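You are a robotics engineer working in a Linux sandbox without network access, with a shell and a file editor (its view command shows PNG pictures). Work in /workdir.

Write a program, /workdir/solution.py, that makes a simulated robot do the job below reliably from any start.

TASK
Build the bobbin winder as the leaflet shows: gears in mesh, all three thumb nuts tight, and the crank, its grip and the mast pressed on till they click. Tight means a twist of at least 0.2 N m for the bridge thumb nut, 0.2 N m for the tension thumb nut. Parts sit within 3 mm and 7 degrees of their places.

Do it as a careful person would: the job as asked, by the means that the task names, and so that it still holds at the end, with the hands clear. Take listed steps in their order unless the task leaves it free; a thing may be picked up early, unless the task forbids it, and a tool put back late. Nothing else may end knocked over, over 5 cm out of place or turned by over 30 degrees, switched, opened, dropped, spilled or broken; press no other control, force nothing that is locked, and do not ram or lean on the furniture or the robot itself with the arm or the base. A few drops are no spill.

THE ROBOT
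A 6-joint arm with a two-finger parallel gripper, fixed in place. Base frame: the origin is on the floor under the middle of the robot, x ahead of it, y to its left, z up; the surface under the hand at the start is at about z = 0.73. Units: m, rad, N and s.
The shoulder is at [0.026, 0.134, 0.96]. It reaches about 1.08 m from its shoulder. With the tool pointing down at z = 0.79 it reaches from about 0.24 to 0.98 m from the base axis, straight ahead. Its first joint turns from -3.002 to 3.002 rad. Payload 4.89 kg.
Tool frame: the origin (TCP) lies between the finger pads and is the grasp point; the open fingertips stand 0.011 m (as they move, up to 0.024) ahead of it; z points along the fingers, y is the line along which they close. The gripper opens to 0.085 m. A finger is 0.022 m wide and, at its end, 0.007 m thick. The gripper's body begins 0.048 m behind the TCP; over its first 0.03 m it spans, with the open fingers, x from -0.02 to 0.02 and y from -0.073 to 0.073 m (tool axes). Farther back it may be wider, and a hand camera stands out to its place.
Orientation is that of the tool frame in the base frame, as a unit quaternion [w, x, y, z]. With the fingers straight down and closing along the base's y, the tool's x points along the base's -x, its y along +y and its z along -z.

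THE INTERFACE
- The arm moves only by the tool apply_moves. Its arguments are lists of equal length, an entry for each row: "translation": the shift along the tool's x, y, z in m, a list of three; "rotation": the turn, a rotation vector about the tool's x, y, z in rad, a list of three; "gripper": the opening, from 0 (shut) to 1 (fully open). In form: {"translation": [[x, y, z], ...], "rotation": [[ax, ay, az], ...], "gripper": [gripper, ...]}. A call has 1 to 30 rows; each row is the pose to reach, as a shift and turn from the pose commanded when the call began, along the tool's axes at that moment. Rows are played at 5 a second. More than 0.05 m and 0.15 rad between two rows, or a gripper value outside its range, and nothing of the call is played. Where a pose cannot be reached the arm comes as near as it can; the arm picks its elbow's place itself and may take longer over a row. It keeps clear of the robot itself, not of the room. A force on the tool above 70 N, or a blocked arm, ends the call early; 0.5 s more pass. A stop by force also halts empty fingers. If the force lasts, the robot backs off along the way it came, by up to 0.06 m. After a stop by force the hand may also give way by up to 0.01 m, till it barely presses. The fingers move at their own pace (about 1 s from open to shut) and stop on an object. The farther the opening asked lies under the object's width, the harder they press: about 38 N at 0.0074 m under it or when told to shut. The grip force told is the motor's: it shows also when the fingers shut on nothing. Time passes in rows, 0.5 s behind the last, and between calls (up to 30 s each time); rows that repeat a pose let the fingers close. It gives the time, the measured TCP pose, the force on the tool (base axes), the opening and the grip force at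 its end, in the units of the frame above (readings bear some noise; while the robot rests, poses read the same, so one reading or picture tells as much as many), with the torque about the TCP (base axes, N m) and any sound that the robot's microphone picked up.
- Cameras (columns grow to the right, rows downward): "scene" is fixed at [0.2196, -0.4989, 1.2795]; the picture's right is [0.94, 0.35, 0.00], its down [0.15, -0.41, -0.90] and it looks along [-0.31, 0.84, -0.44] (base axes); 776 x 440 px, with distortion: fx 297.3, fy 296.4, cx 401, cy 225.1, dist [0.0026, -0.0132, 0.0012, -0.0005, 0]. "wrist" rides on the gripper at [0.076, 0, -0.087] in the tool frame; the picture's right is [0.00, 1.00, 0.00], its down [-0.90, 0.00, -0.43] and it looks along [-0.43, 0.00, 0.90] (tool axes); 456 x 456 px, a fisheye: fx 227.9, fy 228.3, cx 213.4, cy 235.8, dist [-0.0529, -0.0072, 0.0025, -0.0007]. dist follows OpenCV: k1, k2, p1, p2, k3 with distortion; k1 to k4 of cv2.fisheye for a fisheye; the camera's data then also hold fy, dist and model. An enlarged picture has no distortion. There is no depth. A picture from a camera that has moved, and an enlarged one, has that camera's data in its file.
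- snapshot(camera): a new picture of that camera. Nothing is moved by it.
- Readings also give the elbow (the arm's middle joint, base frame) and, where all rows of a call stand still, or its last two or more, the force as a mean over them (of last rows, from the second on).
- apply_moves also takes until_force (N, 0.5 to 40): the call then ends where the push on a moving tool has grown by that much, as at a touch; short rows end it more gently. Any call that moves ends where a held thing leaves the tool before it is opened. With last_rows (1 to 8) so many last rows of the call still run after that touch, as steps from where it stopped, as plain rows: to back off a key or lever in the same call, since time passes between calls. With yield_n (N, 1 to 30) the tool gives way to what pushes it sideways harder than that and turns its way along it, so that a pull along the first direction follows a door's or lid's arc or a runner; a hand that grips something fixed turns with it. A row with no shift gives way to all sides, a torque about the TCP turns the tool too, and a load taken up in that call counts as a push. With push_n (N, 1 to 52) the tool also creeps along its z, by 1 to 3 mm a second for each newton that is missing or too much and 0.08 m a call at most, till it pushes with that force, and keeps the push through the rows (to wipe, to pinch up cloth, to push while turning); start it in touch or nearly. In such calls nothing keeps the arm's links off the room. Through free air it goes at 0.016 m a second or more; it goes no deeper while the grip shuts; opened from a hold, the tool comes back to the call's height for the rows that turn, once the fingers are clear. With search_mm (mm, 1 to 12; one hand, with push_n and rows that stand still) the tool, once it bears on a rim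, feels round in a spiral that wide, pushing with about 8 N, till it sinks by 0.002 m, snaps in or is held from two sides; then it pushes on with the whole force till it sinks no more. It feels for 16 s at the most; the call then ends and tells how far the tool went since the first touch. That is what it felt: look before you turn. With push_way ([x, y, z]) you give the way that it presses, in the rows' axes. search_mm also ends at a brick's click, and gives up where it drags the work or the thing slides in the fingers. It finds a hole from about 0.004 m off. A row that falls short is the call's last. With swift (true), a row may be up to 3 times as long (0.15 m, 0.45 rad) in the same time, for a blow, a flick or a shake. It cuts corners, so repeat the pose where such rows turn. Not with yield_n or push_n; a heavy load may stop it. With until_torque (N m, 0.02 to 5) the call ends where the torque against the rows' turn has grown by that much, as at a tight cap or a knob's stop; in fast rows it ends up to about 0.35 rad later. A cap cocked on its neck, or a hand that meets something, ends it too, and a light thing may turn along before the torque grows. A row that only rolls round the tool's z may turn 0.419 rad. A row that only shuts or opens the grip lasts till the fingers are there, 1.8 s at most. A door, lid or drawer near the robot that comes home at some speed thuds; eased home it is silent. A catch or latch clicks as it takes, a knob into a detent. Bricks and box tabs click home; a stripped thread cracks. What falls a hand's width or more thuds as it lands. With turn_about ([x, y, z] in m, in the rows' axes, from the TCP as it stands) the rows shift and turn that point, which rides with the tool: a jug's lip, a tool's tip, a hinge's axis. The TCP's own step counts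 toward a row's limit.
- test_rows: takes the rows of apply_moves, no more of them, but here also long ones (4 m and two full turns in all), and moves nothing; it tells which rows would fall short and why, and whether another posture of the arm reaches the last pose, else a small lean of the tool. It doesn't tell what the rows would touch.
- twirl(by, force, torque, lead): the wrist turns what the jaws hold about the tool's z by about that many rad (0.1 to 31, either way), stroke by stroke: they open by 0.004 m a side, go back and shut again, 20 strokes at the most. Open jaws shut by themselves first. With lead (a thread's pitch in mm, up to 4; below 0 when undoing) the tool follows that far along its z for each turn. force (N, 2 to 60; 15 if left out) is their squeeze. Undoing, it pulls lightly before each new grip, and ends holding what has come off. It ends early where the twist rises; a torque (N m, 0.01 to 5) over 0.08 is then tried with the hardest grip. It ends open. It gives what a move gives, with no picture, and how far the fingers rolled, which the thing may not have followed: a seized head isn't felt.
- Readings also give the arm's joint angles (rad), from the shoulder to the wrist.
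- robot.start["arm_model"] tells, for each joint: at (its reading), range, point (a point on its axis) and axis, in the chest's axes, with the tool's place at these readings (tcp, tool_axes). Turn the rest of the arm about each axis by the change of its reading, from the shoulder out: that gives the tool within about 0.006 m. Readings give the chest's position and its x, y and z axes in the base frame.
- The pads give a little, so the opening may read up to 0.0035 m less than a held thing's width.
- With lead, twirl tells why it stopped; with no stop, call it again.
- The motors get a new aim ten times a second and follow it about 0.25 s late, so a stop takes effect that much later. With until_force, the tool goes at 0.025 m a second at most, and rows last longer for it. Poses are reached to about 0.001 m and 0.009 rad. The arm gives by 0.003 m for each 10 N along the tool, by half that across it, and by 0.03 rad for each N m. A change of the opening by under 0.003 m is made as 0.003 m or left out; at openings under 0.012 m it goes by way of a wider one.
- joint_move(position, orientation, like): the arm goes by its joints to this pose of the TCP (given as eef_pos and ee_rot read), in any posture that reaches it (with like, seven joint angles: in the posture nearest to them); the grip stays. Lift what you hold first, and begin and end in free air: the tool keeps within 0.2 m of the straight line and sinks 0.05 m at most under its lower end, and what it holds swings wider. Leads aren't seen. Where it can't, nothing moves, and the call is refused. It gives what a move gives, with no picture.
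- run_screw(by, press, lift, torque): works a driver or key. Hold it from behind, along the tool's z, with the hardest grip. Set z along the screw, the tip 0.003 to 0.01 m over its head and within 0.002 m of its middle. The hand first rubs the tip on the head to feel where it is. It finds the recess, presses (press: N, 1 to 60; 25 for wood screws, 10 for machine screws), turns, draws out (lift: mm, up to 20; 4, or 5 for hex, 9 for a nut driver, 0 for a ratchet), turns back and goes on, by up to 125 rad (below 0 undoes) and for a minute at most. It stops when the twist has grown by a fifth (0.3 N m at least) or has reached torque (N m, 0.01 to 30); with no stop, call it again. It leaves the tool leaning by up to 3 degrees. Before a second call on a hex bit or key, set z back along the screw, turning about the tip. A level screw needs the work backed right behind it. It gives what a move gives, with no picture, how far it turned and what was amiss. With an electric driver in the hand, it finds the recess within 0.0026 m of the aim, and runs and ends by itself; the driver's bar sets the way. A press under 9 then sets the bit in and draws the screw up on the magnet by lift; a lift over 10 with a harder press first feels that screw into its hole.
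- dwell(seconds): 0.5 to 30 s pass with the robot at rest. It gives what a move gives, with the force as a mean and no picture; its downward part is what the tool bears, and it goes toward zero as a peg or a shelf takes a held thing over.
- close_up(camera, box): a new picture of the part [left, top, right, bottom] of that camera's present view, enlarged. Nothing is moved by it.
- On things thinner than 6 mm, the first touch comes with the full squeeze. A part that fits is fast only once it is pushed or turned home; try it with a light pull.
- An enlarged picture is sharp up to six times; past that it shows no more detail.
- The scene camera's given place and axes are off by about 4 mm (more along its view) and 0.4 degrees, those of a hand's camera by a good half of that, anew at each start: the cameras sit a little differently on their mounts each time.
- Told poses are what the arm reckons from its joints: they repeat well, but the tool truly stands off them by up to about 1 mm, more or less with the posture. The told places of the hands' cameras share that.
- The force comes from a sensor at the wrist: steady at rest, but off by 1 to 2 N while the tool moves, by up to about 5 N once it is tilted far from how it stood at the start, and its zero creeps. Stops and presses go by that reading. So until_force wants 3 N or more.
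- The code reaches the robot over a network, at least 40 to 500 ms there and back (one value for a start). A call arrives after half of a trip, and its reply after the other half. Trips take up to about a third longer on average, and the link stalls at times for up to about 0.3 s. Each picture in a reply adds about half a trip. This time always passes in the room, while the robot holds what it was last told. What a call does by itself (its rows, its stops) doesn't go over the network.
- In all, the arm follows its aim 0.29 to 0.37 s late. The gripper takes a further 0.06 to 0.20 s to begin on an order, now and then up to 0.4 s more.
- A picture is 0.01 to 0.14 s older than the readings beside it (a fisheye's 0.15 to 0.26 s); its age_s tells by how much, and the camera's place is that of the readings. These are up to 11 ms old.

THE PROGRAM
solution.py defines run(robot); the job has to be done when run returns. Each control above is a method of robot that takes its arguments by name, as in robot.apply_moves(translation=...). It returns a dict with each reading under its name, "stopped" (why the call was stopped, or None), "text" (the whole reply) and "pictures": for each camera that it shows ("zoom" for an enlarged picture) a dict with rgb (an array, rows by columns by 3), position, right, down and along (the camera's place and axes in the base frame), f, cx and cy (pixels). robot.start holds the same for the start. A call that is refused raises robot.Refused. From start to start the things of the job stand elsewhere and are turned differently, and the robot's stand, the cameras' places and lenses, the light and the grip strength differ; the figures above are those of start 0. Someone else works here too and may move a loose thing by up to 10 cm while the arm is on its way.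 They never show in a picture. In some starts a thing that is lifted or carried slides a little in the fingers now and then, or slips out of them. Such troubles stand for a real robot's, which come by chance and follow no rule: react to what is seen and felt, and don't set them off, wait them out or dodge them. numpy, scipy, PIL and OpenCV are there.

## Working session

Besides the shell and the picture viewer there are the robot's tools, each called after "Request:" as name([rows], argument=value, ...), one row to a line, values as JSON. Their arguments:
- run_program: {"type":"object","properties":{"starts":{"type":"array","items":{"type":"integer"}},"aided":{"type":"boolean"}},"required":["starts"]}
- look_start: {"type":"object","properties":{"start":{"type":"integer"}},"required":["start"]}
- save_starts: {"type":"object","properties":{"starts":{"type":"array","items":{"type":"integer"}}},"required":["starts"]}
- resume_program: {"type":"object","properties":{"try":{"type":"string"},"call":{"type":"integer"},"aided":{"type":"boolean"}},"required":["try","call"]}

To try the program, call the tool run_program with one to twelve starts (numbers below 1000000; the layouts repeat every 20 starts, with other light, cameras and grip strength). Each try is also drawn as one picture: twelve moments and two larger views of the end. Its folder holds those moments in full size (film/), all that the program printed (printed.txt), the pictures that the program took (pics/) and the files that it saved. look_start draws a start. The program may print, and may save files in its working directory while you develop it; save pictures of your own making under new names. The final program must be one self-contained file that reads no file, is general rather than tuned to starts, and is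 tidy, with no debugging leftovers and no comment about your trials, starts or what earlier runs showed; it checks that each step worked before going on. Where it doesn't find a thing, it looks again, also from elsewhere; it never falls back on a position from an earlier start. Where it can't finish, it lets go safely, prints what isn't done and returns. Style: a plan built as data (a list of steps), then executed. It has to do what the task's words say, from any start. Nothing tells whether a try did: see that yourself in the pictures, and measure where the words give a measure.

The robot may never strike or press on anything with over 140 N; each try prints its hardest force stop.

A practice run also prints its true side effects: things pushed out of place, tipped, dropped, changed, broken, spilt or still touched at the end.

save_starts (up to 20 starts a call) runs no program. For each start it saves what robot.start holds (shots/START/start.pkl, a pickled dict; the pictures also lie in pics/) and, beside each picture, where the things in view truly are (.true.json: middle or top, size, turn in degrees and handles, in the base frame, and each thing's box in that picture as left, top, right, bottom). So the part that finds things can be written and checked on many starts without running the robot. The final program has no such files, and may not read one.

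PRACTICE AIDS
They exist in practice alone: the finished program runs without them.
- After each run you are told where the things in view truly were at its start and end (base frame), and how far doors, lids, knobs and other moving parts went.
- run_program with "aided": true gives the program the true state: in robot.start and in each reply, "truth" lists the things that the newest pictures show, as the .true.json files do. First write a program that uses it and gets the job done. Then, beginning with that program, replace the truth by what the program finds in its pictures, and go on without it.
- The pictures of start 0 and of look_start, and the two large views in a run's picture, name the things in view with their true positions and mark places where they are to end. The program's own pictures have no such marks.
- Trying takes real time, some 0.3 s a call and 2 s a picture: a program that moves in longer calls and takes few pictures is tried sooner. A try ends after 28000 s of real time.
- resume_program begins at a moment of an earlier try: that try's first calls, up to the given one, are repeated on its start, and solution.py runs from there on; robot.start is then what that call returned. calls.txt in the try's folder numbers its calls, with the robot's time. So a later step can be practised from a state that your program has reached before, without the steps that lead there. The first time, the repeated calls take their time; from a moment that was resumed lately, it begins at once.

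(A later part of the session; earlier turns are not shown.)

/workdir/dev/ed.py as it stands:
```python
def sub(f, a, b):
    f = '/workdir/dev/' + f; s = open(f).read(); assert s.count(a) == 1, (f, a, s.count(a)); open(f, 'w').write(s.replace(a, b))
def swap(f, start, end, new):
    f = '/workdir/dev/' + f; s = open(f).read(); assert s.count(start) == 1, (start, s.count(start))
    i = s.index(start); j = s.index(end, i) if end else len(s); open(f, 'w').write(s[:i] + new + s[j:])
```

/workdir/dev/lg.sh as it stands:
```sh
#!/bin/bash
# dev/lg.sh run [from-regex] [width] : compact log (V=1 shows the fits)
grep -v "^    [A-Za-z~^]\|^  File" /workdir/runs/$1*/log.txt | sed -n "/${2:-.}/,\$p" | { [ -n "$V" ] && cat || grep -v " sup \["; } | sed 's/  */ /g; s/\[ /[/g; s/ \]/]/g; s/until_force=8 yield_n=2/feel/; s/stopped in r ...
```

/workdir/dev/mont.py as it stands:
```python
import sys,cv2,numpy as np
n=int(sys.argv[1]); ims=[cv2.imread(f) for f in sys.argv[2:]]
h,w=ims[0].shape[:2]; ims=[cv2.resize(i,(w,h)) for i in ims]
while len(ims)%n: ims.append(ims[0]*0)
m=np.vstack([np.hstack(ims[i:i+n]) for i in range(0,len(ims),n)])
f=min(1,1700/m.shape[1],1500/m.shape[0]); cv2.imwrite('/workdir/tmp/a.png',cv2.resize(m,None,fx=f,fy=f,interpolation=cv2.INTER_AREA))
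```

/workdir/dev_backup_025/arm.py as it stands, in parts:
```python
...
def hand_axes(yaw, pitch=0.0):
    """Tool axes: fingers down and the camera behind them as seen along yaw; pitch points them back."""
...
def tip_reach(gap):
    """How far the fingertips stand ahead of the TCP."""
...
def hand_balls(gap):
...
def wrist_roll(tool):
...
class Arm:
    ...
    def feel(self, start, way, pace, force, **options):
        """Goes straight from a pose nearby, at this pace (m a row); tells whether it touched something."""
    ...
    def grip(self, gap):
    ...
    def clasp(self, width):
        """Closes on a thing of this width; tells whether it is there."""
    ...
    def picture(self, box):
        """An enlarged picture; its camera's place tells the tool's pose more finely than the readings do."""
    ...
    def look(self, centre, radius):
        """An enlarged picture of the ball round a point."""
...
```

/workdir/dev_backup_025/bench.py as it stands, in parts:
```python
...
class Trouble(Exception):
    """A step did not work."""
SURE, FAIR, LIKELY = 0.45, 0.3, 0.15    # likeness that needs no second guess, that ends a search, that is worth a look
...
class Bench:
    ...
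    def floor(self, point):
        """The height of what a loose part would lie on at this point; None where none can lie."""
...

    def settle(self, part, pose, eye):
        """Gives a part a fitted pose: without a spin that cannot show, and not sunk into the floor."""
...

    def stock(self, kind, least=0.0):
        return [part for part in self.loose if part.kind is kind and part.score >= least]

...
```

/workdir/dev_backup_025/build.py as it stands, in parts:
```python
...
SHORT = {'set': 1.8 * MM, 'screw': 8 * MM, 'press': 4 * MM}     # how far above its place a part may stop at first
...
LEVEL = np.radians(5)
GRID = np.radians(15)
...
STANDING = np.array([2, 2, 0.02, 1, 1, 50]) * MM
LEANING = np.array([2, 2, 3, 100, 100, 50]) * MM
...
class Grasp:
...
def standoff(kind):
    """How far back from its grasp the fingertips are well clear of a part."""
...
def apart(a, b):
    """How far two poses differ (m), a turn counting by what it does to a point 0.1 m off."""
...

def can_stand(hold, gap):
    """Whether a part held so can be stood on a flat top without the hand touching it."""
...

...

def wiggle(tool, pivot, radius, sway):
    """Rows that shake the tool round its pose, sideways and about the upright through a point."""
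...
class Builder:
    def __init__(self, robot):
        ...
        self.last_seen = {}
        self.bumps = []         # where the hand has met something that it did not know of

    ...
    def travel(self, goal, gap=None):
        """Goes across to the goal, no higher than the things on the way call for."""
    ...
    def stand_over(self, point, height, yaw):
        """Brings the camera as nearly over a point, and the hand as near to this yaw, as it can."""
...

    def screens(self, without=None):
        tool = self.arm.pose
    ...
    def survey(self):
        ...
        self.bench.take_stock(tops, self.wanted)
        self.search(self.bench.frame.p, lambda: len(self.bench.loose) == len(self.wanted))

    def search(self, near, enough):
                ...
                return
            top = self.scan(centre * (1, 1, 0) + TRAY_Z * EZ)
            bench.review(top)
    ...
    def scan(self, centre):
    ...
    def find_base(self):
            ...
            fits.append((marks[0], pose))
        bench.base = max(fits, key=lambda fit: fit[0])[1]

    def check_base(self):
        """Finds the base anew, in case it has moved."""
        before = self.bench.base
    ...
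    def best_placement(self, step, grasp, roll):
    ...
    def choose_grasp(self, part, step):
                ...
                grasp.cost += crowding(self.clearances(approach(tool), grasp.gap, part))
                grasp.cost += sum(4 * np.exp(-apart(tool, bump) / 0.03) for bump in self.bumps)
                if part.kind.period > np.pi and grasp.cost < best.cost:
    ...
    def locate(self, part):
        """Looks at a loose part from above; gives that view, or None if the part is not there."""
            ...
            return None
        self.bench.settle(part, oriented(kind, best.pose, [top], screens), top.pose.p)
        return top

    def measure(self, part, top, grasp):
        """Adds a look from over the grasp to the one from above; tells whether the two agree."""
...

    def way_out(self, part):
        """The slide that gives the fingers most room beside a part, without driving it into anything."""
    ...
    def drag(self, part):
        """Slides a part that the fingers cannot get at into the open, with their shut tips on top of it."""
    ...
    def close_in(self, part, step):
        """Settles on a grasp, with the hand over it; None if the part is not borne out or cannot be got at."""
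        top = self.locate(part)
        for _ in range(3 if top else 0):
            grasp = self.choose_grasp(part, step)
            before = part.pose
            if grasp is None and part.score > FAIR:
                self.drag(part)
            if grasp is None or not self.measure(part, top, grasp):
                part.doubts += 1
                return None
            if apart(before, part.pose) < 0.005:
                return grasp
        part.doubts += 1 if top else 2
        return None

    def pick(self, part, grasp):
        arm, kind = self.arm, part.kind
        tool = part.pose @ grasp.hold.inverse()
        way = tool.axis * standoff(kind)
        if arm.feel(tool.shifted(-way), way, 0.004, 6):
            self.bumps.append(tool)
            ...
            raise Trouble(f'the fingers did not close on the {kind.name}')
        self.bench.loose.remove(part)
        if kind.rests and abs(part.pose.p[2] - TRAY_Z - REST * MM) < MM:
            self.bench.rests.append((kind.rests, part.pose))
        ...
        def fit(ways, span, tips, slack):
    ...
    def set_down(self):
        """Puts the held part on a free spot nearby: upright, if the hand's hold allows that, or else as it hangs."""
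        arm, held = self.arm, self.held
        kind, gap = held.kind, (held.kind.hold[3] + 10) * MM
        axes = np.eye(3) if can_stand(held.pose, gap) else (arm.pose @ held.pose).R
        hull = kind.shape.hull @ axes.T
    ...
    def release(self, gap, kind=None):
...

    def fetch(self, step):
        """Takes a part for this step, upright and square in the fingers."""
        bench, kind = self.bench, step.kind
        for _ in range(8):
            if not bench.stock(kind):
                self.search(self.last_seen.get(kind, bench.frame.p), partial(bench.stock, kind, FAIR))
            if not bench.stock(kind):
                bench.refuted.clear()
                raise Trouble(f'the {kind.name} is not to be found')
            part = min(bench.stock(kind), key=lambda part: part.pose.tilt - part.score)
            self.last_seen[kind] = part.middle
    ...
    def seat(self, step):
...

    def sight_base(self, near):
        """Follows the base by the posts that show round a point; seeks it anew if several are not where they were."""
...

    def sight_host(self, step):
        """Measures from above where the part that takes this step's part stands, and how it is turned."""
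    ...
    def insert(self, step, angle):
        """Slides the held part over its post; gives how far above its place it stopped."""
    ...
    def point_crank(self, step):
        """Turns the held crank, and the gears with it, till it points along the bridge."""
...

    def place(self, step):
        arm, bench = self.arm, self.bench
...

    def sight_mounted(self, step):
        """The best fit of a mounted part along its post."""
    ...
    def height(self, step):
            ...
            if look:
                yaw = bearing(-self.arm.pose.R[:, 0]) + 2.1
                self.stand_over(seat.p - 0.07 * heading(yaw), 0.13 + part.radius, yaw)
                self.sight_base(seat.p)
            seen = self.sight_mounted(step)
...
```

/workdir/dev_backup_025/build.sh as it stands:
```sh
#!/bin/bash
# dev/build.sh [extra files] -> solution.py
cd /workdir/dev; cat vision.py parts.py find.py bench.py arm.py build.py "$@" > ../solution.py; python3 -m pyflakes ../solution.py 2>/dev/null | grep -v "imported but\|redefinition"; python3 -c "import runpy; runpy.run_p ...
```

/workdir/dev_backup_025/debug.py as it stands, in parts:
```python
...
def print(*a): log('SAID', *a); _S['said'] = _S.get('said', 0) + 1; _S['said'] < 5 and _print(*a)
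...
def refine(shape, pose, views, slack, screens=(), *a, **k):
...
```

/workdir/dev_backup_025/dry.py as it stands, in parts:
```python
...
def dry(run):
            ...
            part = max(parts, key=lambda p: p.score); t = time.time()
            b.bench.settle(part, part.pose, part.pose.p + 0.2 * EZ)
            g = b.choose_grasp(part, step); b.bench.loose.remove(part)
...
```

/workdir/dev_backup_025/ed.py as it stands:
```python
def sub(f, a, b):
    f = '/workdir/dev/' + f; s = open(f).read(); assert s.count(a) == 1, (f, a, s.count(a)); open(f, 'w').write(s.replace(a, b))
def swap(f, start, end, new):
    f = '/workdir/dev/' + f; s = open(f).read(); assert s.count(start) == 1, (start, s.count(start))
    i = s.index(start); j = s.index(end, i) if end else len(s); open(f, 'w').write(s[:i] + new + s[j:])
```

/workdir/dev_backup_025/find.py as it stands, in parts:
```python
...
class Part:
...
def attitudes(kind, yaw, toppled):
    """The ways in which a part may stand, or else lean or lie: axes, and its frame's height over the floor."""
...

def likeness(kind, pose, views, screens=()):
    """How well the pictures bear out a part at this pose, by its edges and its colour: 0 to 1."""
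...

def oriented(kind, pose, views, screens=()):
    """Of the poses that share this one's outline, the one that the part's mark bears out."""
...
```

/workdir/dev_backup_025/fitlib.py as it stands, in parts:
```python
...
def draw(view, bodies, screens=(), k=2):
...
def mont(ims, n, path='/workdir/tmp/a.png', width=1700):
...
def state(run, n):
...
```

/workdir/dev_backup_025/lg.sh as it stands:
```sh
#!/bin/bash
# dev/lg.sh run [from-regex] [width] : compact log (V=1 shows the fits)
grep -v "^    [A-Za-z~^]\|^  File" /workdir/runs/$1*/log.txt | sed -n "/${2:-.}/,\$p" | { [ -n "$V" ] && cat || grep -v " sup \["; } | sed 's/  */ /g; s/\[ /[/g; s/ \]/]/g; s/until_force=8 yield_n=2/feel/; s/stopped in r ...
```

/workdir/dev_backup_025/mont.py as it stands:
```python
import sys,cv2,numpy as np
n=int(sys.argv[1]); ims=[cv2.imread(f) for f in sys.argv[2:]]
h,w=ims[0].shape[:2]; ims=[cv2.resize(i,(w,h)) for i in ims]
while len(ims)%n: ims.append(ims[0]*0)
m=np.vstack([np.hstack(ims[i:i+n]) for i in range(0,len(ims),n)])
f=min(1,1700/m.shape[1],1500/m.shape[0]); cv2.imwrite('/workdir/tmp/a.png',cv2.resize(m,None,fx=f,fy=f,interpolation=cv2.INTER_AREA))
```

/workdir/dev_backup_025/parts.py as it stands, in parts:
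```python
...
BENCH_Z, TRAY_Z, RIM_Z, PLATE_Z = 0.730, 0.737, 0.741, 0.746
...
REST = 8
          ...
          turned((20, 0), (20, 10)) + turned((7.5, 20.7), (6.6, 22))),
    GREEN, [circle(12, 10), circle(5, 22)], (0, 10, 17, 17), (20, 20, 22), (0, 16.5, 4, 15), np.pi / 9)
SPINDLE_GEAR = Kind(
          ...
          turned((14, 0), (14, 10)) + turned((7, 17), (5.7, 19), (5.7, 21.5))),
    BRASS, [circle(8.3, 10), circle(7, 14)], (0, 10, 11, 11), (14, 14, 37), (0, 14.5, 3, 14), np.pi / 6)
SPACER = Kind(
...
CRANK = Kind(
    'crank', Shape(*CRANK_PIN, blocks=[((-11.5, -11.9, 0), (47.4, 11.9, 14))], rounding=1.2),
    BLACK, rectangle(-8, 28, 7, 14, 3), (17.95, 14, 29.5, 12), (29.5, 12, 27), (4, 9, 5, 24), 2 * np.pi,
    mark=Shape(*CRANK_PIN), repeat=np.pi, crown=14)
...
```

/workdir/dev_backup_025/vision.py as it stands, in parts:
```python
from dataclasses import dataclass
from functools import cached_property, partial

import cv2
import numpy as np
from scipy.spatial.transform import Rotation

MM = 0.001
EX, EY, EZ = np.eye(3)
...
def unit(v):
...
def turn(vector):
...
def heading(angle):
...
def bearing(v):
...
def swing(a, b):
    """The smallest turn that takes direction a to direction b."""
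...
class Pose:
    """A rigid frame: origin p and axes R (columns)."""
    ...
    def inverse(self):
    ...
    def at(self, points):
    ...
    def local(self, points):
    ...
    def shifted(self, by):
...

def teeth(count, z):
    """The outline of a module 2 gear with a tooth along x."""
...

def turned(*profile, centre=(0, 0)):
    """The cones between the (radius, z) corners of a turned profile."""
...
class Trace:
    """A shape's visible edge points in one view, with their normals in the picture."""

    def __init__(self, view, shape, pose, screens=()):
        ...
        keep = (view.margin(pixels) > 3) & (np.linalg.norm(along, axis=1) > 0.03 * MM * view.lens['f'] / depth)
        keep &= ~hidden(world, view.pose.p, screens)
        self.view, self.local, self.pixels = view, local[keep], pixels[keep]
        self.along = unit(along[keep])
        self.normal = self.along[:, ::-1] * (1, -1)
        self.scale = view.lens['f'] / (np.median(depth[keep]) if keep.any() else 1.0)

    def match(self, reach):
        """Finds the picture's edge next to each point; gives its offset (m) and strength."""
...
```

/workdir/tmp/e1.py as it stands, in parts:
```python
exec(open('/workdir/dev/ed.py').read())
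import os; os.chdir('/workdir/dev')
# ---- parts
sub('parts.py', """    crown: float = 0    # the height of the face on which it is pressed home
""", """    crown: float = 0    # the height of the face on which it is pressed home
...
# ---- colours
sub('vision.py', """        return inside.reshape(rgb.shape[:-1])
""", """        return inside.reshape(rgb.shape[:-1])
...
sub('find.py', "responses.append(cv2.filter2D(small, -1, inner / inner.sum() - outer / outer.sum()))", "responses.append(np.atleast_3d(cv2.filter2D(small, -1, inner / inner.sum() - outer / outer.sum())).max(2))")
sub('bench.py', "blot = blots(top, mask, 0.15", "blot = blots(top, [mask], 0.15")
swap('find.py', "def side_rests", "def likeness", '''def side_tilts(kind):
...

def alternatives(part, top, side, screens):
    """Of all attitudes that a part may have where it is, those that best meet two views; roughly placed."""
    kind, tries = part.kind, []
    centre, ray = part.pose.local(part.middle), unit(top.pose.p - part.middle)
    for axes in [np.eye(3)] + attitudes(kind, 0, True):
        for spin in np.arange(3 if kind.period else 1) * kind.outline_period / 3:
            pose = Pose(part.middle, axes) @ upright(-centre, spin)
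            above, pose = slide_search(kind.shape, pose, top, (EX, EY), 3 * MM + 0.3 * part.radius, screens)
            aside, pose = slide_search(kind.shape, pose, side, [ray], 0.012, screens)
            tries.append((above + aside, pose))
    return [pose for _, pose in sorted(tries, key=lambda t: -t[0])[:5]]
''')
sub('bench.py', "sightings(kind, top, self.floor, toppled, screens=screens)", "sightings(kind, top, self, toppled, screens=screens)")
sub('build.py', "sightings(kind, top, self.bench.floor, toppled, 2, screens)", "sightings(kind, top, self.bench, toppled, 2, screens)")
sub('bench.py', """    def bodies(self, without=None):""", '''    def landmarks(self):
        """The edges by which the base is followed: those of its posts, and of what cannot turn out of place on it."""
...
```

```bash
cd /workdir && cat >> tmp/e1.py <<'E'
# ---- build
swap('build.py', "def can_stand", "def wiggle", '''def resting(kind, hold):
    """The most upright axes with which a part, held so, can be put on a flat top without the hand touching it."""
    hand, tool = hand_balls(kind.hold[3] * MM + 0.01), hold.inverse()
    axes = turn(np.outer(np.arange(0, np.pi, 0.1), unit(np.cross(tool.axis, -EZ))))
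    ups = axes[:, 2].T
    room = (tool.at(hand[:, :3]) @ ups - hand[:, 3:]).min(0) - (kind.shape.hull @ ups).min(0)
    return axes[np.argmax(room > -2 * MM)]


def grasps(part, roll):
    """The ways to take hold of a part; leaning, shallow and off-centre ones cost more, as do those that leave it tilted."""
    kind, pose = part.kind, part.pose
    x, z, depth, width = np.array(kind.hold) * MM
    overlap = min(8 * MM, kind.size[2] * MM - z + depth)
    if kind.period > np.pi:
        level = pose.R.T @ turn(EZ * pose.yaw)
        frames = [turn(EZ * yaw) for yaw in (0, np.pi)]
        if pose.tilt > LEVEL:
            frames += [level @ frame for frame in frames]
    else:
        first = bearing(pose.R[2]) if pose.tilt > LEVEL else -pose.yaw
        frames = [turn(EZ * (first + i * GRID)) for i in range(24)]
    for pitch in np.radians(np.arange(-168, 181, 12)):
        ways = [(frame, pose.R @ frame @ hand_axes(0, pitch)) for frame in frames]
        ways = [(frame, world, np.arccos(min(1.0, -world[2, 2]))) for frame, world in ways if -world[2, 2] > np.cos(0.9)]
        costs = [lean + 2 * abs(world[2, 1]) + 0.08 * abs(wrist_roll(Pose(part.middle, world)) - roll)
                 + (2 + 0.3 * abs(pitch)) * ((frame @ hand_axes(0, pitch))[2, 2] > -0.999) for frame, world, lean in ways]
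        for shallow, offset in product(np.arange(0, depth + 3.4 * MM, 1.5 * MM), (0, -5 * MM, 5 * MM)) if ways else ():
            tool = Pose(R=hand_axes(0, pitch)) @ Pose((offset, 0, depth - tip_reach(width) - shallow))
            tilt = Pose(R=resting(kind, (Pose((x, 0, z)) @ tool).inverse())).tilt
            for ((frame, _, lean), cost), room in product(zip(ways, costs), (10 * MM, 5 * MM)):
                if shallow < depth + 0.6 * MM + 3 * MM * lean:
                    yield Grasp((Pose((x, 0, z), frame) @ tool).inverse(), width + room,
                                cost + 8 * tilt + 2.4 * shallow / overlap + 120 * abs(offset) + 0.4 * (room < 10 * MM))


def fingertips(tool, gap):
    return tool.at([(0, side * (gap / 2 + 4 * MM), tip_reach(gap)) for side in (-1, 1)])


''')
sub('vision.py', "from functools import cached_property, partial\n", "from functools import cached_property, partial\nfrom itertools import product\n")
sub('build.py', "self.bumps = []         # where the hand has met something that it did not know of", "self.mishaps = np.zeros((0, 3))     # where the fingertips were when a grasp failed")
sub('build.py', "grasp.cost += sum(4 * np.exp(-apart(tool, bump) / 0.03) for bump in self.bumps)",
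 "grasp.cost += 2 * np.exp(-cdist(fingertips(tool, grasp.gap), self.mishaps) / 0.012).sum()")
sub('vision.py', "from scipy.spatial.transform", "from scipy.spatial.distance import cdist\nfrom scipy.spatial.transform")
swap('build.py', "        if arm.feel(tool.shifted(-way), way, 0.004, 6):", "        self.bench.loose.remove(part)\n        if kind.rests", '''        if arm.feel(tool.shifted(-way), way, 0.004, 6) or not arm.clasp(kind.hold[3] * MM):
            self.mishaps = np.vstack([self.mishaps, fingertips(tool, grasp.gap)])
            arm.grip(grasp.gap)
            raise Trouble(f'the fingers did not get hold of the {kind.name}')
''')
swap('build.py', "    def measure(self", "    def way_out", '''    def measure(self, part, top):
        """Adds a look from aside to the one from above; tells whether it bears the part out, unless it is hidden."""
        kind, screens = part.kind, self.screens(part)
        side = self.arm.look(part.middle, 0.012 + part.radius)
        views = [top, side]
        free = slide_search(kind.shape, part.pose, side, [unit(top.pose.p - part.middle)], 0.012, screens)[1]
        free = refine(kind.shape, free, views, LEANING, screens)
        fits = [(free, 0.0)]
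        level = self.bench.floor(part.middle) or BENCH_Z
        for z in {level, level + REST * MM * (kind.rests is not None)} if min(free.tilt, part.pose.tilt) < 0.25 else ():
            fits += [(refine(kind.shape, upright((*start.p[:2], z), start.yaw), views, STANDING, screens), 0.08)
                     for start in (part.pose, free)]

        def best():
            poses = [(self.bench.settled(part, pose, top.pose.p), odds) for pose, odds in fits]
            return max(((likeness(kind, pose, views, screens) + odds, pose) for pose, odds in poses), key=lambda fit: fit[0])
        score, pose = best()
        if kind.period < np.pi and (pose.tilt > LEVEL or likeness(kind, pose, [side], screens) < FAIR):
            fits += [(refine(kind.shape, start, views, LEANING, screens, reaches=(3, 1.5, 0.8, 0.5)), -0.02)
                     for start in alternatives(part, top, side, screens)]
            score, pose = best()
        part.score, part.pose = score, pose
        return likeness(kind, pose, [side], screens) > LIKELY or (score > SURE and hidden([part.middle], side.pose.p, screens)[0])

''')
swap('bench.py', "    def settle(", "    def stock(", '''    def settled(self, part, pose, eye):
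        """A fitted pose of a part without a spin that cannot show, and not sunk into the floor."""
        flipped = part.pose.axis @ pose.axis < 0
        pose = Pose(pose.p, pose.R if part.kind.period or flipped else swing(part.pose.axis, pose.axis) @ part.pose.R)
        lowest = min(pose.at(part.kind.shape.hull), key=lambda point: point[2])
        ray = eye - pose.p
        return pose.shifted(ray / ray[2] * max(0, (self.floor(lowest) or BENCH_Z) - lowest[2] - MM))

''')
sub('build.py', "self.bench.settle(part, oriented(kind, best.pose, [top], screens), top.pose.p)", "part.pose = self.bench.settled(part, oriented(kind, best.pose, [top], screens), top.pose.p)")
sub('dry.py', "b.bench.settle(part, part.pose, part.pose.p + 0.2 * EZ)", "b.mishaps = np.zeros((0, 3)); part.pose = b.bench.settled(part, part.pose, part.pose.p + 0.2 * EZ)")
swap('build.py', "        top = self.locate(part)\n", "    def pick(", '''        top = self.locate(part)
        for _ in range(3 if top else 0):
            grasp, before = self.choose_grasp(part, step), part.pose
            if grasp:
                tool = part.pose @ grasp.hold.inverse()
                self.travel(tool.shifted(-tool.axis * standoff(part.kind)), grasp.gap)
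            else:
                self.stand_beside(part)
            if not self.measure(part, top):
                break
            if apart(before, part.pose) < 0.005:
                if grasp:
                    return grasp
                self.drag(part)
                break
        part.doubts += 1 if top else 2
        return None

''')
sub('build.py', "    def screens(self, without=None):", '''    def stand_beside(self, part):
        """Brings the camera to where it sees a part aslant, from another side than before."""
        yaw = bearing(-self.arm.pose.R[:, 0]) + 2.1
        self.stand_over(part.pose.p - 0.07 * heading(yaw), 0.13 + part.radius, yaw)

    def screens(self, without=None):''')
sub('build.py', """                yaw = bearing(-self.arm.pose.R[:, 0]) + 2.1
                self.stand_over(seat.p - 0.07 * heading(yaw), 0.13 + part.radius, yaw)
                self.sight_base""", """                self.stand_beside(Part(step.kind, seat))
                self.sight_base""")
sub('build.py', '''"""Puts the held part on a free spot nearby: upright, if the hand's hold allows that, or else as it hangs."""''', '''"""Puts the held part on a free spot nearby, as upright as the hand's hold allows."""''')
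sub('build.py', "axes = np.eye(3) if can_stand(held.pose, gap) else (arm.pose @ held.pose).R", "axes = resting(kind, held.pose)")
swap('build.py', "    def fetch(", "            part = min(bench.stock", '''    def fetch(self, step):
        """Takes a part for this step, upright and square in the fingers; None if there is none about."""
        bench, kind = self.bench, step.kind
        for _ in range(8):
            if len(bench.stock(kind)) < self.wanted.count(kind):
                self.search(self.last_seen.get(kind, bench.frame.p), [kind])
            if not bench.stock(kind):
                bench.refuted.clear()
                return None
''')
swap('build.py', "        self.search(self.bench.frame.p, lambda", "            top = self.scan(centre * (1", '''        self.search(self.bench.frame.p, self.wanted)

    def search(self, near, kinds):
        """Looks over the bench, from this point outwards, till it has found the parts of these kinds."""
        bench = self.bench
        stations = [bench.front.at((x, y, 0)) for x in (0.15, 0.36) for y in np.linspace(-1, 1, 4) * (bench.spread + 0.12)]
        for centre in [near] + sorted(stations, key=lambda centre: np.linalg.norm(centre - near)):
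            if all(len(bench.stock(kind, FAIR)) >= self.wanted.count(kind) for kind in kinds):
                return
''')
swap('build.py', "    def place(self, step):", "    def sight_mounted", '''    def put_on(self, step, grasp):
        """Brings the held part to its place; gives the turn with which it went on."""
        arm = self.arm
        grasp.hold = self.held.pose
        cost, angle = self.best_placement(step, grasp, wrist_roll(arm.pose))
        if cost == np.inf:
            raise Trouble(f'there is no room to mount the {step.name}')
        arm.sounds.clear()
        try:
            if self.insert(step, angle) < SHORT[step.finish] and step.kind is CRANK:
                self.point_crank(step)
        except Trouble:
            if arm.holds or np.linalg.norm((arm.pose.p - self.seat(step).p)[:2]) > 0.02:
                raise
        self.release(grasp.gap)
        return angle

    def place(self, step):
        """Puts a step's part on its post; one that is nowhere about may have fallen onto it, and is sought there."""
        bench = self.bench
        if step.host != 'base':
            self.sight_host(step)
        grasp = self.fetch(step)
        angle = self.put_on(step, grasp) if grasp else 0.0
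        bench.mounted[step.name] = Part(step.kind, bench.base.inverse() @ self.seat(step) @ upright((0, 0, 0), angle))
        self.wanted.remove(step.kind)

''')
swap('build.py', "    def sight_base(", "    def sight_host", '''    def fit_base(self, view, sway):
        """Follows the base by its landmarks in a view; tells whether they fail to be where they should."""
        marks, screens = self.bench.landmarks(), self.screens()[2:]
        pose = slide_search(marks, self.bench.base, view, (EX, EY), 0.003, screens)[1]
        pose = refine(marks, pose, [view], np.array([MM, MM, 0, 0, 0, sway]), screens)
        if support(marks, pose, [view], screens) > 0.3:
            self.bench.base = pose
            return False
        return len(Trace(view, marks, self.bench.base, screens).local) > 100

    def sight_base(self, near):
        """Follows the base by what shows round a point; seeks it anew if that is not where it was."""
        arm, bench = self.arm, self.bench
        if self.fit_base(arm.look(near + 0.02 * arm.pose.R[:, 0], 0.09), 0.001):
            here = bench.base.inverse() @ arm.pose
            self.check_base()
            self.travel(bench.base @ here)

''')
sub('build.py', "        bench.base = max(fits, key=lambda fit: fit[0])[1]\n", "        bench.base = max(fits, key=lambda fit: fit[0])[1]\n        if bench.mounted:\n            self.fit_base(view, 0.01)\n")
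E
python3 tmp/e1.py && dev/build.sh debug.py && sed -n '/def screens/,/def survey/p' dev/build.py
```

```text
    def screens(self, without=None):
        tool = self.arm.pose
        return (self.bench.assembly(without) + [part.body for part in self.bench.loose if part is not without]
                + [(finger_screen(self.arm.gap), tool)] + ([(self.held.kind.shape, tool @ self.held.pose)] if self.held else []))

    # ------------------------------------------------------------------------- taking stock

    def survey(self):
```

```bash
cd /workdir && nproc && cat > tmp/t4.py <<'E'
exec(open('/workdir/dev/fitlib.py').read())
import time, types
run = sys.argv[1]
n = min(int(f.split('_')[-1][:-4]) for f in glob.glob(f'/workdir/runs/{run}*/state_*.pkl'))
b = state(run, n); prev = None; cnt = 0; seen = 0; last = None
_alt = alternatives; calls = [0]
def alternatives(*a): calls[0] += 1; return _alt(*a)
for d in fits(run):
    if d['who'] == 'measure' and d['slack'][3] > 0.05:
        kind = globals()[d['name']]; key = (d['name'], tuple((d['start'].p[:2] / 0.01).round()))
        if key == last: continue
        last = key
        part = Part(kind, d['start']); part.pose = b.bench.settled(part, prev['out'] if prev and prev['name'] == d['name'] else d['start'], d['views'][0].pose.p)
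        b.screens = lambda without=None: d['screens']; b.arm.look = lambda *a: d['views'][1]
        t0 = part.pose.tilt; c = calls[0]; t = time.time()
        ok = b.measure(part, d['views'][0]); cnt += 1
        if calls[0] > c and (abs(part.pose.tilt - t0) > 0.2 or not ok) or not ok:
            print(run[4:], d['fn'], d['name'], ok, f'{np.degrees(t0):.0f}->{np.degrees(part.pose.tilt):.0f} sc {part.score:.2f}', (part.middle / MM).round(), f'{time.time()-t:.0f}s')
    if d['who'] == 'locate': prev = d
print(run, cnt, 'measures', calls[0], 'searched')
E
for r in 025_start0 025_start2 025_start3 025_start4 025_start5 024_start36 024_start39 024_start43; do python3 tmp/t4.py $r > tmp/t4_$r.txt 2>&1 & done; wait; cat tmp/t4_*.txt
```

```text
2
start43 o016 LARGE_GEAR False 0->0 sc 0.10 [699. 242. 762.] 10s
024_start43 20 measures 2 searched
start0 o059 SPINDLE_GEAR True 105->92 sc 0.16 [537. 227. 752.] 11s
start0 o094 MIDDLE_GEAR True 0->169 sc 0.56 [520. 188. 752.] 7s
start0 o238 CRANK False 0->0 sc 0.17 [505. 123. 750.] 0s
start0 o244 CRANK False 0->0 sc 0.17 [505. 123. 751.] 0s
025_start0 17 measures 3 searched
start4 o159 BLACK_NUT True 0->179 sc 0.41 [670. 239. 744.] 3s
025_start4 30 measures 5 searched
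```

```bash
cd /workdir && free -m | head -2; cat > tmp/t5.py <<'E'
exec(open('/workdir/dev/fitlib.py').read())
run = '025_start0'; F = {d['fn']: d for d in fits(run)}; b = state(run, 43); ims = []
for fn in ('o021', 'o059', 'o094'):
    d = F[fn]; kind = globals()[d['name']]; part = Part(kind, d['start']); top, side = d['views']
    out = []
    for st in alternatives(part, top, side, d['screens']):
        p = refine(kind.shape, st, d['views'], LEANING, d['screens'], reaches=(3, 1.5, .8, .5))
        out.append((likeness(kind, p, d['views'], d['screens']), p)); print(fn, round(np.degrees(st.tilt)), round(np.degrees(p.tilt)), round(np.degrees(bearing(p.axis))), p.p / MM, round(out[-1][0], 2))
    p = max(out, key=lambda o: o[0])[1]
    ims += [draw(v, [(kind.shape, p)], d['screens']) for v in d['views']]
mont(ims, 3)
E
python3 tmp/t5.py
```

```text
               total        used        free      shared  buff/cache   available
Mem:            3984         339        3649          13         218        3644
o021 90 92 -62 [541.31 224.6  753.16] 0.18
o021 90 93 -52 [537.21 224.66 742.97] 0.14
o021 90 93 -45 [536.32 224.76 754.46] 0.15
o021 90 93 -45 [536.34 224.74 755.04] 0.16
o021 90 93 -52 [537.18 224.53 742.94] 0.14
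o059 90 91 47 [524.12 214.12 754.51] 0.18
o059 90 91 46 [526.25 212.64 767.54] 0.17
o059 90 92 46 [523.72 214.31 755.79] 0.17
o059 90 90 -132 [544.9  225.01 764.94] 0.22
o059 90 91 55 [527.64 211.83 765.27] 0.12
o094 180 171 129 [521.48 186.37 762.51] 0.56
o094 180 167 130 [521.48 186.38 762.48] 0.58
o094 180 168 135 [521.48 186.37 762.5 ] 0.56
o094 138 153 117 [521.48 186.37 762.46] 0.51
o094 138 153 135 [521.5  186.36 762.5 ] 0.56
```

View /workdir/tmp/a.png

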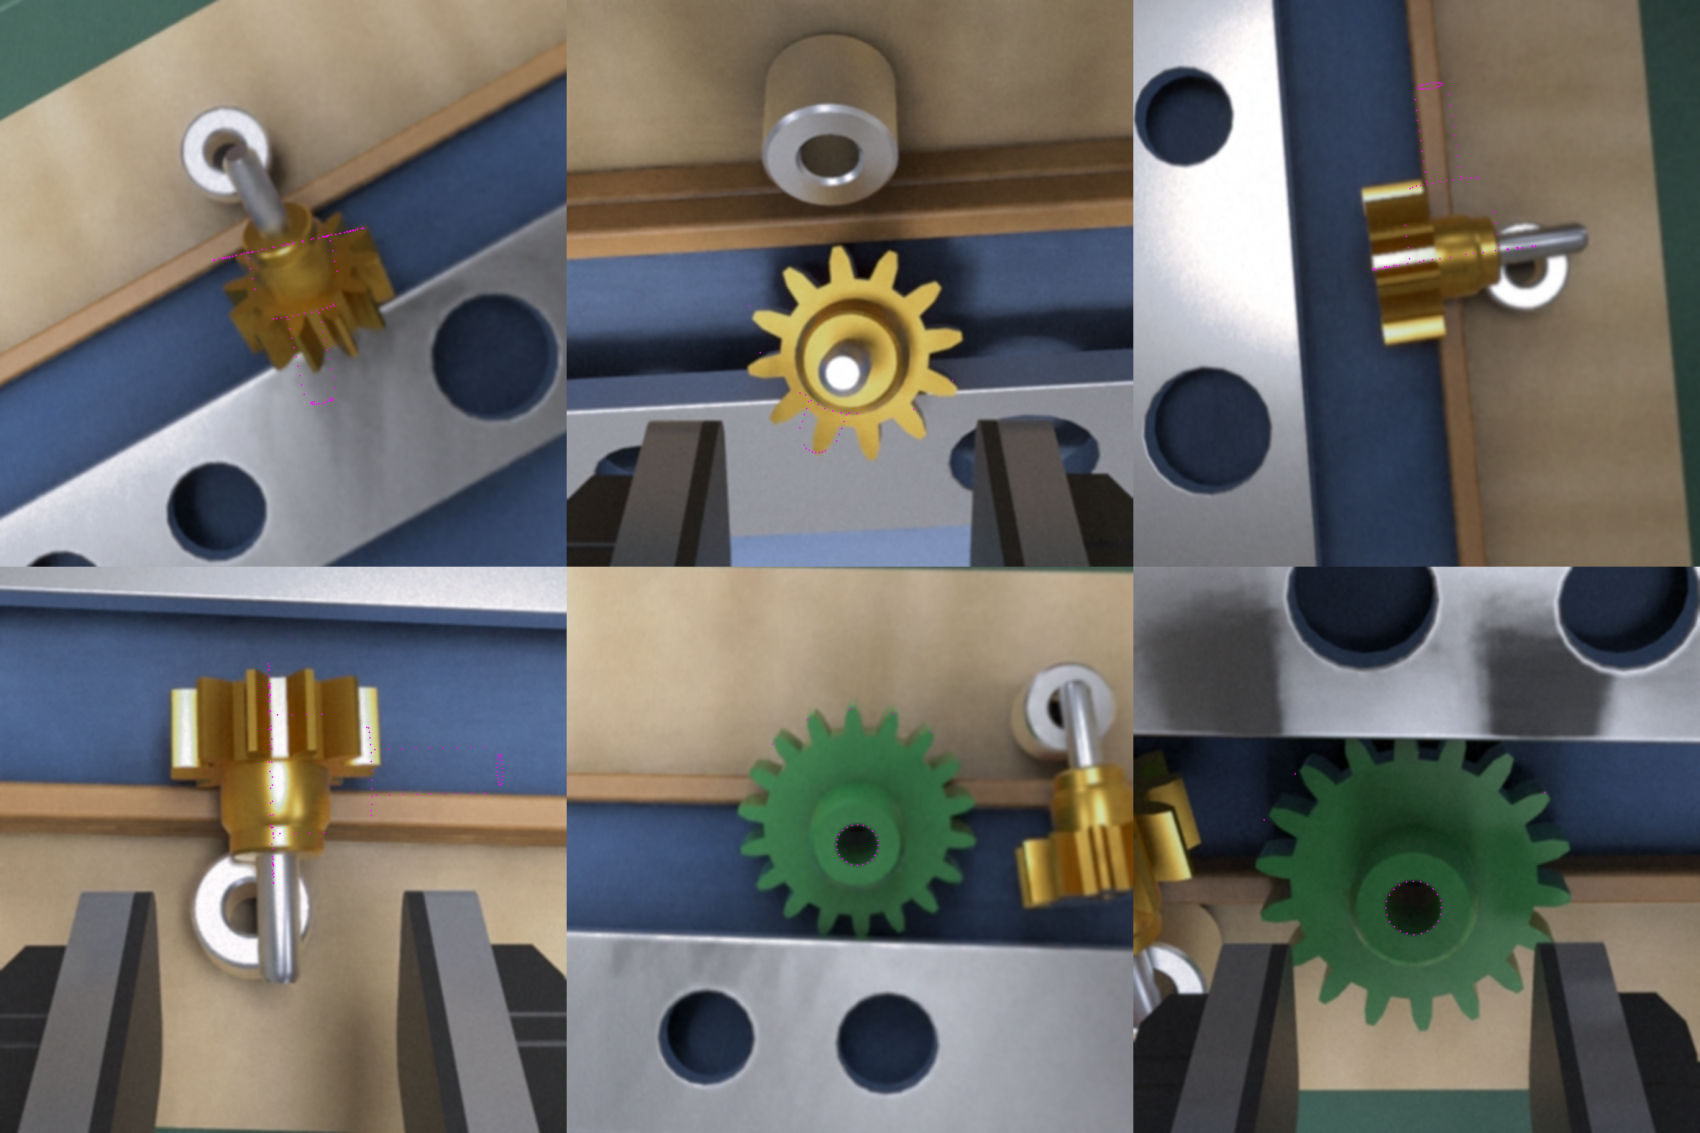

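```bash
cd /workdir && cat > tmp/e2.py <<'E'
exec(open('/workdir/dev/ed.py').read())
swap('vision.py', "def teeth(", "def turned(", '''def teeth(count, height):
    """The edges of a module 2 gear with a tooth along x."""
    flank = [(count - 2.6, 1.4), (count - 0.3, 1.25), (count + 1.8, 0.55)]
    tooth = [(r, -w) for r, w in flank] + flank[::-1]
    corners = [turn(EZ * 2 * np.pi * i / count) @ (r, w, 0) for i in range(count) for r, w in tooth]
    return ([segment(corners[i - 1] + z * EZ, corners[i] + z * EZ, 2.0) for i in range(len(corners)) for z in (0, height)]
            + [segment(tip, tip + height * EZ, 3.0) for tip in corners[2::6] + corners[3::6]])


''')
sub('vision.py', """        keep &= ~hidden(world, view.pose.p, screens)
""", """        keep &= ~hidden(world, view.pose.p, screens)
        cells = np.round(pixels * depth[:, None].mean() / (0.7 * MM * view.lens['f'])) @ (1, 1e5) if keep.any() else depth
        keep[np.delete(np.flatnonzero(keep), np.unique(cells[keep], return_index=True)[1])] = False
""")
swap('find.py', "def likeness(", "def oriented(", '''def colouring(kind, pose, views, screens=()):
    """How well the pictures show a part's colour at this pose: 0.25 to 1."""
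    points, hits = np.vstack([line[0] for line in kind.skin]), []
    for view in views:
        world = pose.at(points[~kind.shape.hides(points, pose.local(view.pose.p))])
        world = world[~hidden(world, view.pose.p, screens) & (view.margin(view.pixels(world)) > 0)]
        hits += list(kind.colour.mask(view.colours(world))) if len(world) else []
    return min(1.0, 0.25 + (np.mean(hits) if hits else 0.5))


def likeness(kind, pose, views, screens=()):
    """How well the pictures bear out a part at this pose, by its edges and its colour: 0 to 1."""
    shown = max(np.mean(view.margin(view.pixels(pose.at(kind.shape.hull))) > 0) for view in views)
    return support(kind.shape, pose, views, screens) * colouring(kind, pose, views, screens) * min(1.0, 1.3 * shown)


''')
sub('find.py', "tries.append((above + aside, pose))", "tries.append(((above + aside) * colouring(kind, pose, [top, side], screens), pose))")
sub('parts.py', "GREEN, [circle(12, 10), circle(5, 22)]", "GREEN, [circle(12, 10), circle(5, 22), circle(12, 0), circle(7.5, 16)]")
sub('parts.py', "BRASS, [circle(8.3, 10), circle(7, 14)]", "BRASS, [circle(8.3, 10), circle(7, 14), circle(7, 0)]")
E
python3 tmp/e2.py; python3 tmp/t5.py
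```

```text
o021 49 46 118 [551.28 203.19 745.62] 0.22
o021 26 34 135 [551.81 208.96 746.7 ] 0.37
o021 49 52 148 [556.32 206.58 746.48] 0.31
o021 49 45 117 [550.44 204.26 744.01] 0.18
o021 26 27 135 [549.93 210.91 745.31] 0.17
o059 90 92 138 [548.   208.34 751.76] 0.35
o059 90 92 138 [548.05 208.37 751.89] 0.36
o059 90 90 46 [531.64 207.48 760.49] 0.15
o059 90 88 138 [547.44 208.74 749.62] 0.33
o059 90 90 -133 [544.85 225.   765.57] 0.14
o094 0 3 -58 [520.86 187.33 739.81] 0.29
o094 26 14 -45 [517.68 190.15 741.1 ] 0.71
o094 138 143 134 [521.03 186.73 755.45] 0.28
o094 26 25 -77 [519.44 195.3  742.47] 0.32
o094 26 27 -44 [514.33 193.2  743.4 ] 0.28
```

View /workdir/tmp/a.png

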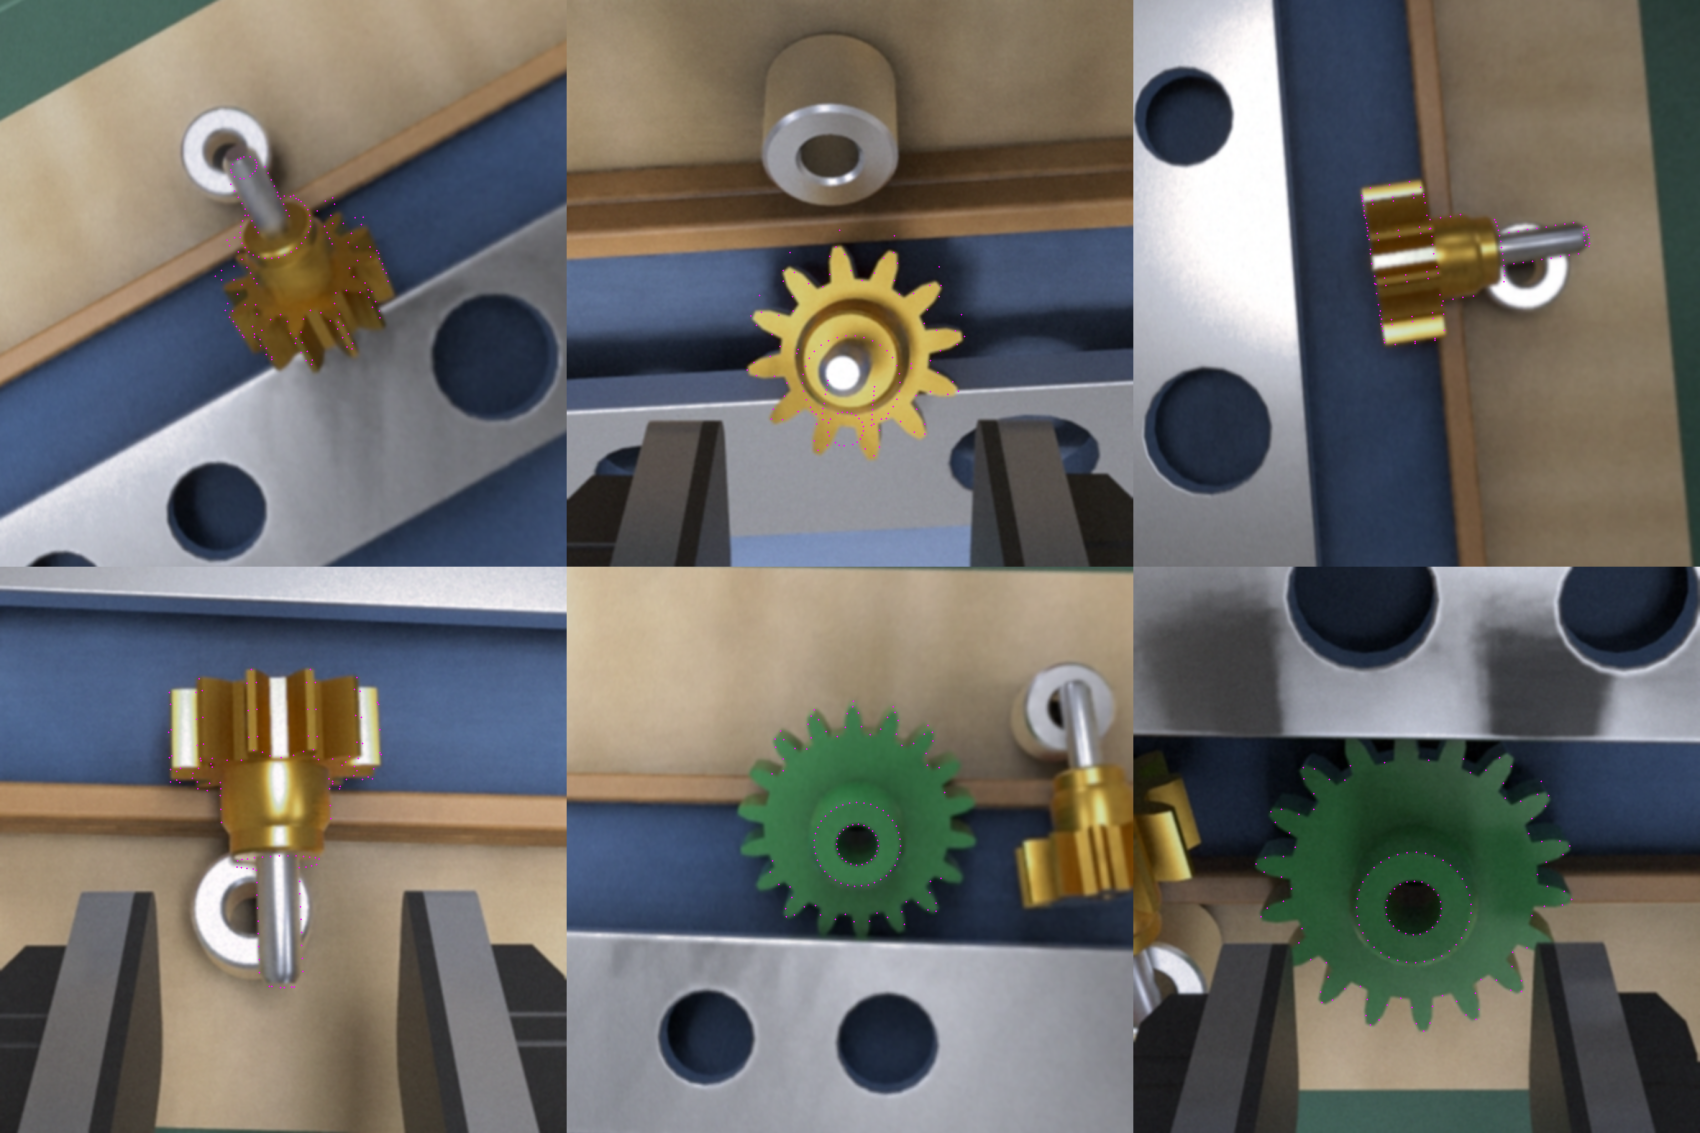

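```bash
cd /workdir && cat > tmp/e3.py <<'E'
exec(open('/workdir/dev/ed.py').read())
swap('vision.py', "        keep &= ~hidden(world, view.pose.p, screens)\n", "    def match(", '''        keep = np.flatnonzero(keep & ~hidden(world, view.pose.p, screens))
        self.scale = view.lens['f'] / (np.median(depth[keep]) if len(keep) else 1.0)
        cells = np.round(pixels[keep] / (0.7 * MM * self.scale)) @ (1, 1e5)
        keep = keep[np.sort(np.unique(cells, return_index=True)[1])]
        self.view, self.local, self.pixels = view, local[keep], pixels[keep]
        self.along = unit(along[keep])
        self.normal = self.along[:, ::-1] * (1, -1)

''')
sub('vision.py', '''"""A shape's visible edge points in one view, with their normals in the picture."""''', '''"""A shape's visible edge points in one view, thinned where they crowd, with their normals in the picture."""''')
swap('find.py', "def alternatives(", None, '''def alternatives(part, top, side, screens):
    """Of all attitudes that a part may have where it is, those that best meet two views; roughly placed."""
    kind, centre, ray = part.kind, part.pose.local(part.middle), unit(top.pose.p - part.middle)

    def ranked(starts, span):
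        tries = []
        for start, spin in product(starts, np.arange(3 if kind.period else 1) * kind.outline_period / 3):
            above, pose = slide_search(kind.shape, start @ upright(-centre, spin), top, (EX, EY), span, screens)
            aside, pose = slide_search(kind.shape, pose, side, [ray], 0.012, screens)
            tries.append(((above + aside) * colouring(kind, pose, [top, side], screens), pose))
        return [pose for _, pose in sorted(tries, key=lambda t: -t[0])]
    rough = ranked([Pose(part.middle, axes) for axes in [np.eye(3)] + attitudes(kind, 0, True)], 3 * MM + 0.3 * part.radius)
    tips = [np.eye(3)] + [turn(heading(a) * 0.2) for a in np.arange(6) * np.pi / 3]
    return [ranked([pose @ Pose(centre, tip) for tip in tips], 3 * MM)[0] for pose in rough[:5]]
''')
E
python3 tmp/e3.py; time python3 tmp/t5.py
```

```text
o021 48 46 134 [553.94 206.64 746.83] 0.65
o021 36 42 134 [553.67 206.9  746.22] 0.5
o021 82 83 -148 [561.48 218.42 750.95] 0.16
o021 48 46 134 [553.94 206.64 746.83] 0.65
o021 90 92 -139 [559.9  222.11 754.67] 0.17
o059 99 93 138 [548.03 208.39 752.5 ] 0.37
o059 97 93 138 [548.01 208.41 751.03] 0.3
o059 90 90 46 [531.11 207.97 764.43] 0.15
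o059 90 89 -132 [544.8  225.03 764.8 ] 0.15
o059 100 92 138 [548.05 208.26 751.52] 0.38
o094 11 14 -45 [517.69 190.14 741.1 ] 0.72
o094 15 14 -45 [517.7  190.15 741.1 ] 0.71
o094 148 144 136 [521.04 186.72 755.5 ] 0.28
o094 21 14 -45 [517.7  190.15 741.1 ] 0.72
o094 16 14 -45 [517.7  190.15 741.1 ] 0.72
real	0m39.030s
user	0m36.419s
sys	0m3.780s
```

```bash
cd /workdir && rm tmp/t4_*; (for r in 025_start0 025_start3 025_start5 024_start39; do python3 tmp/t4.py $r > tmp/t4_$r.txt 2>&1; done) & (cd /workdir; for r in 025_start2 025_start4 024_start36 024_start43; do python3 tmp/t4.py $r > tmp/t4_$r.txt 2>&1; done) ; wait; cat /workdir/tmp/t4_*.txt
```

```text
024_start36 20 measures 1 searched
start39 o028 MIDDLE_GEAR False 0->0 sc 0.08 [718. 334. 748.] 12s
start39 o058 SPACER False 112->92 sc 0.12 [301. 507. 738.] 2s
start39 o130 BLACK_NUT False 0->0 sc 0.21 [266. 696. 744.] 3s
start39 o151 BLACK_NUT True 90->31 sc 0.07 [596. 658. 759.] 3s
start39 o154 BLACK_NUT False 90->90 sc 0.06 [608. 662. 776.] 3s
start39 o158 BLACK_NUT False 88->94 sc 0.03 [592. 665. 758.] 3s
start39 o161 BLACK_NUT False 81->79 sc 0.04 [589. 653. 768.] 2s
start39 o165 BLACK_NUT False 88->95 sc 0.04 [592. 665. 758.] 3s
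start39 o168 BLACK_NUT False 78->79 sc 0.03 [589. 653. 768.] 2s
start39 o172 BLACK_NUT False 88->88 sc 0.06 [613. 667. 750.] 3s
start39 o181 BLACK_NUT False 90->82 sc 0.03 [612. 665. 761.] 3s
start39 o184 BLACK_NUT False 88->92 sc 0.03 [603. 664. 758.] 3s
start39 o196 BLACK_NUT True 98->58 sc 0.18 [413. 949. 751.] 2s
start39 o199 BLACK_NUT False 99->99 sc 0.02 [409. 943. 753.] 2s
start39 o211 BLACK_NUT False 91->97 sc 0.04 [495. 314. 743.] 3s
start39 o226 BLACK_NUT False 99->91 sc 0.03 [352. 567. 763.] 2s
start39 o250 BLACK_NUT False 80->91 sc 0.20 [430. 824. 753.] 2s
024_start39 38 measures 19 searched
start43 o016 LARGE_GEAR False 0->0 sc 0.10 [699. 243. 762.] 19s
024_start43 20 measures 2 searched
start0 o021 SPINDLE_GEAR True 103->46 sc 0.63 [545. 216. 760.] 14s
start0 o059 SPINDLE_GEAR True 105->93 sc 0.36 [534. 221. 751.] 15s
start0 o094 MIDDLE_GEAR True 0->14 sc 0.70 [520. 188. 752.] 12s
start0 o238 CRANK False 0->0 sc 0.18 [505. 123. 750.] 0s
start0 o244 CRANK False 0->0 sc 0.16 [506. 123. 751.] 0s
025_start0 17 measures 3 searched
start2 o199 GRIP True 40->83 sc 0.60 [647. -10. 748.] 3s
025_start2 39 measures 10 searched
start3 o118 BLACK_NUT True 0->179 sc 0.37 [480. 158. 744.] 3s
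025_start3 30 measures 4 searched
start4 o159 BLACK_NUT True 0->179 sc 0.42 [670. 239. 744.] 3s
025_start4 30 measures 5 searched
start5 o564 BOBBIN False 0->3 sc 0.35 [547. 367. 774.] 2s
start5 o571 BOBBIN True 87->74 sc 0.30 [540. 342. 761.] 2s
start5 o579 BOBBIN False 92->88 sc 0.35 [511. 295. 766.] 2s
start5 o589 BOBBIN True 88->20 sc 0.56 [477. 272. 768.] 2s
start5 o594 BOBBIN True 88->24 sc 0.34 [470. 256. 769.] 2s
025_start5 38 measures 10 searched
```

```bash
cd /workdir && dev/lg.sh 024_start39 "== middle gear" 150 | head -8; dev/lg.sh 024_start43 "== large gear" 150 | head -8;  python3 dev/mont.py 4 runs/024_start39/o02[89]* runs/024_start43/o01[67]*
```

```text
== middle gear #73 t=148.7 real 154
 grasp [753.5 286.19 737.] yaw 4.7 tilt 0.0 sc 0.87 cost 0.07 gap 25 pitch 0 roll 1.36 [0. 0. 36.45]
 measured True [753.49 286.37 737.02] yaw 4.6 tilt 0.0 sc 0.78
 #79 t 163.1 z 773.5 gap 14.8 gf 36.8 F [0.4 0.2 0.8] Tz -0.01 
 held [-0.17 -0.29 36.53] tilt 0.4 yaw -94.7 sc 0.65
 held [-0.21 -0.35 36.64] tilt 0.4 yaw -94.6 sc 0.71
 #85 feel t 178.1 z 783.4 gap 14.8 gf 37.5 F [-1.9 -1.8 7.] Tz 0.0 
 left 0.27 side [0.23 0.3]
== large gear #58 t=96.4 real 117
 grasp [656.18 265.65 737.] yaw 25.8 tilt 0.2 sc 0.68 cost 0.07 gap 31 pitch 0 roll 1.62 [0. 0. 36.76]
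 measured True [656.1 265.64 737.] yaw 25.9 tilt 0.0 sc 0.68
 #64 t 109.9 z 773.3 gap 19.4 gf 40.4 F [-0.2 0.4 0.2] Tz 0.0 
 held [-0.59 0.17 36.31] tilt 0.3 yaw -100.7 sc 0.66
 held [-0.62 0.12 36.31] tilt 0.3 yaw -100.6 sc 0.63
 #70 feel t 124.2 z 783.7 gap 19.4 gf 39.3 F [1. 1.1 0.6] Tz 0.0 STOP: touch 
 left 0.89 side [-0.09 0.15]
```

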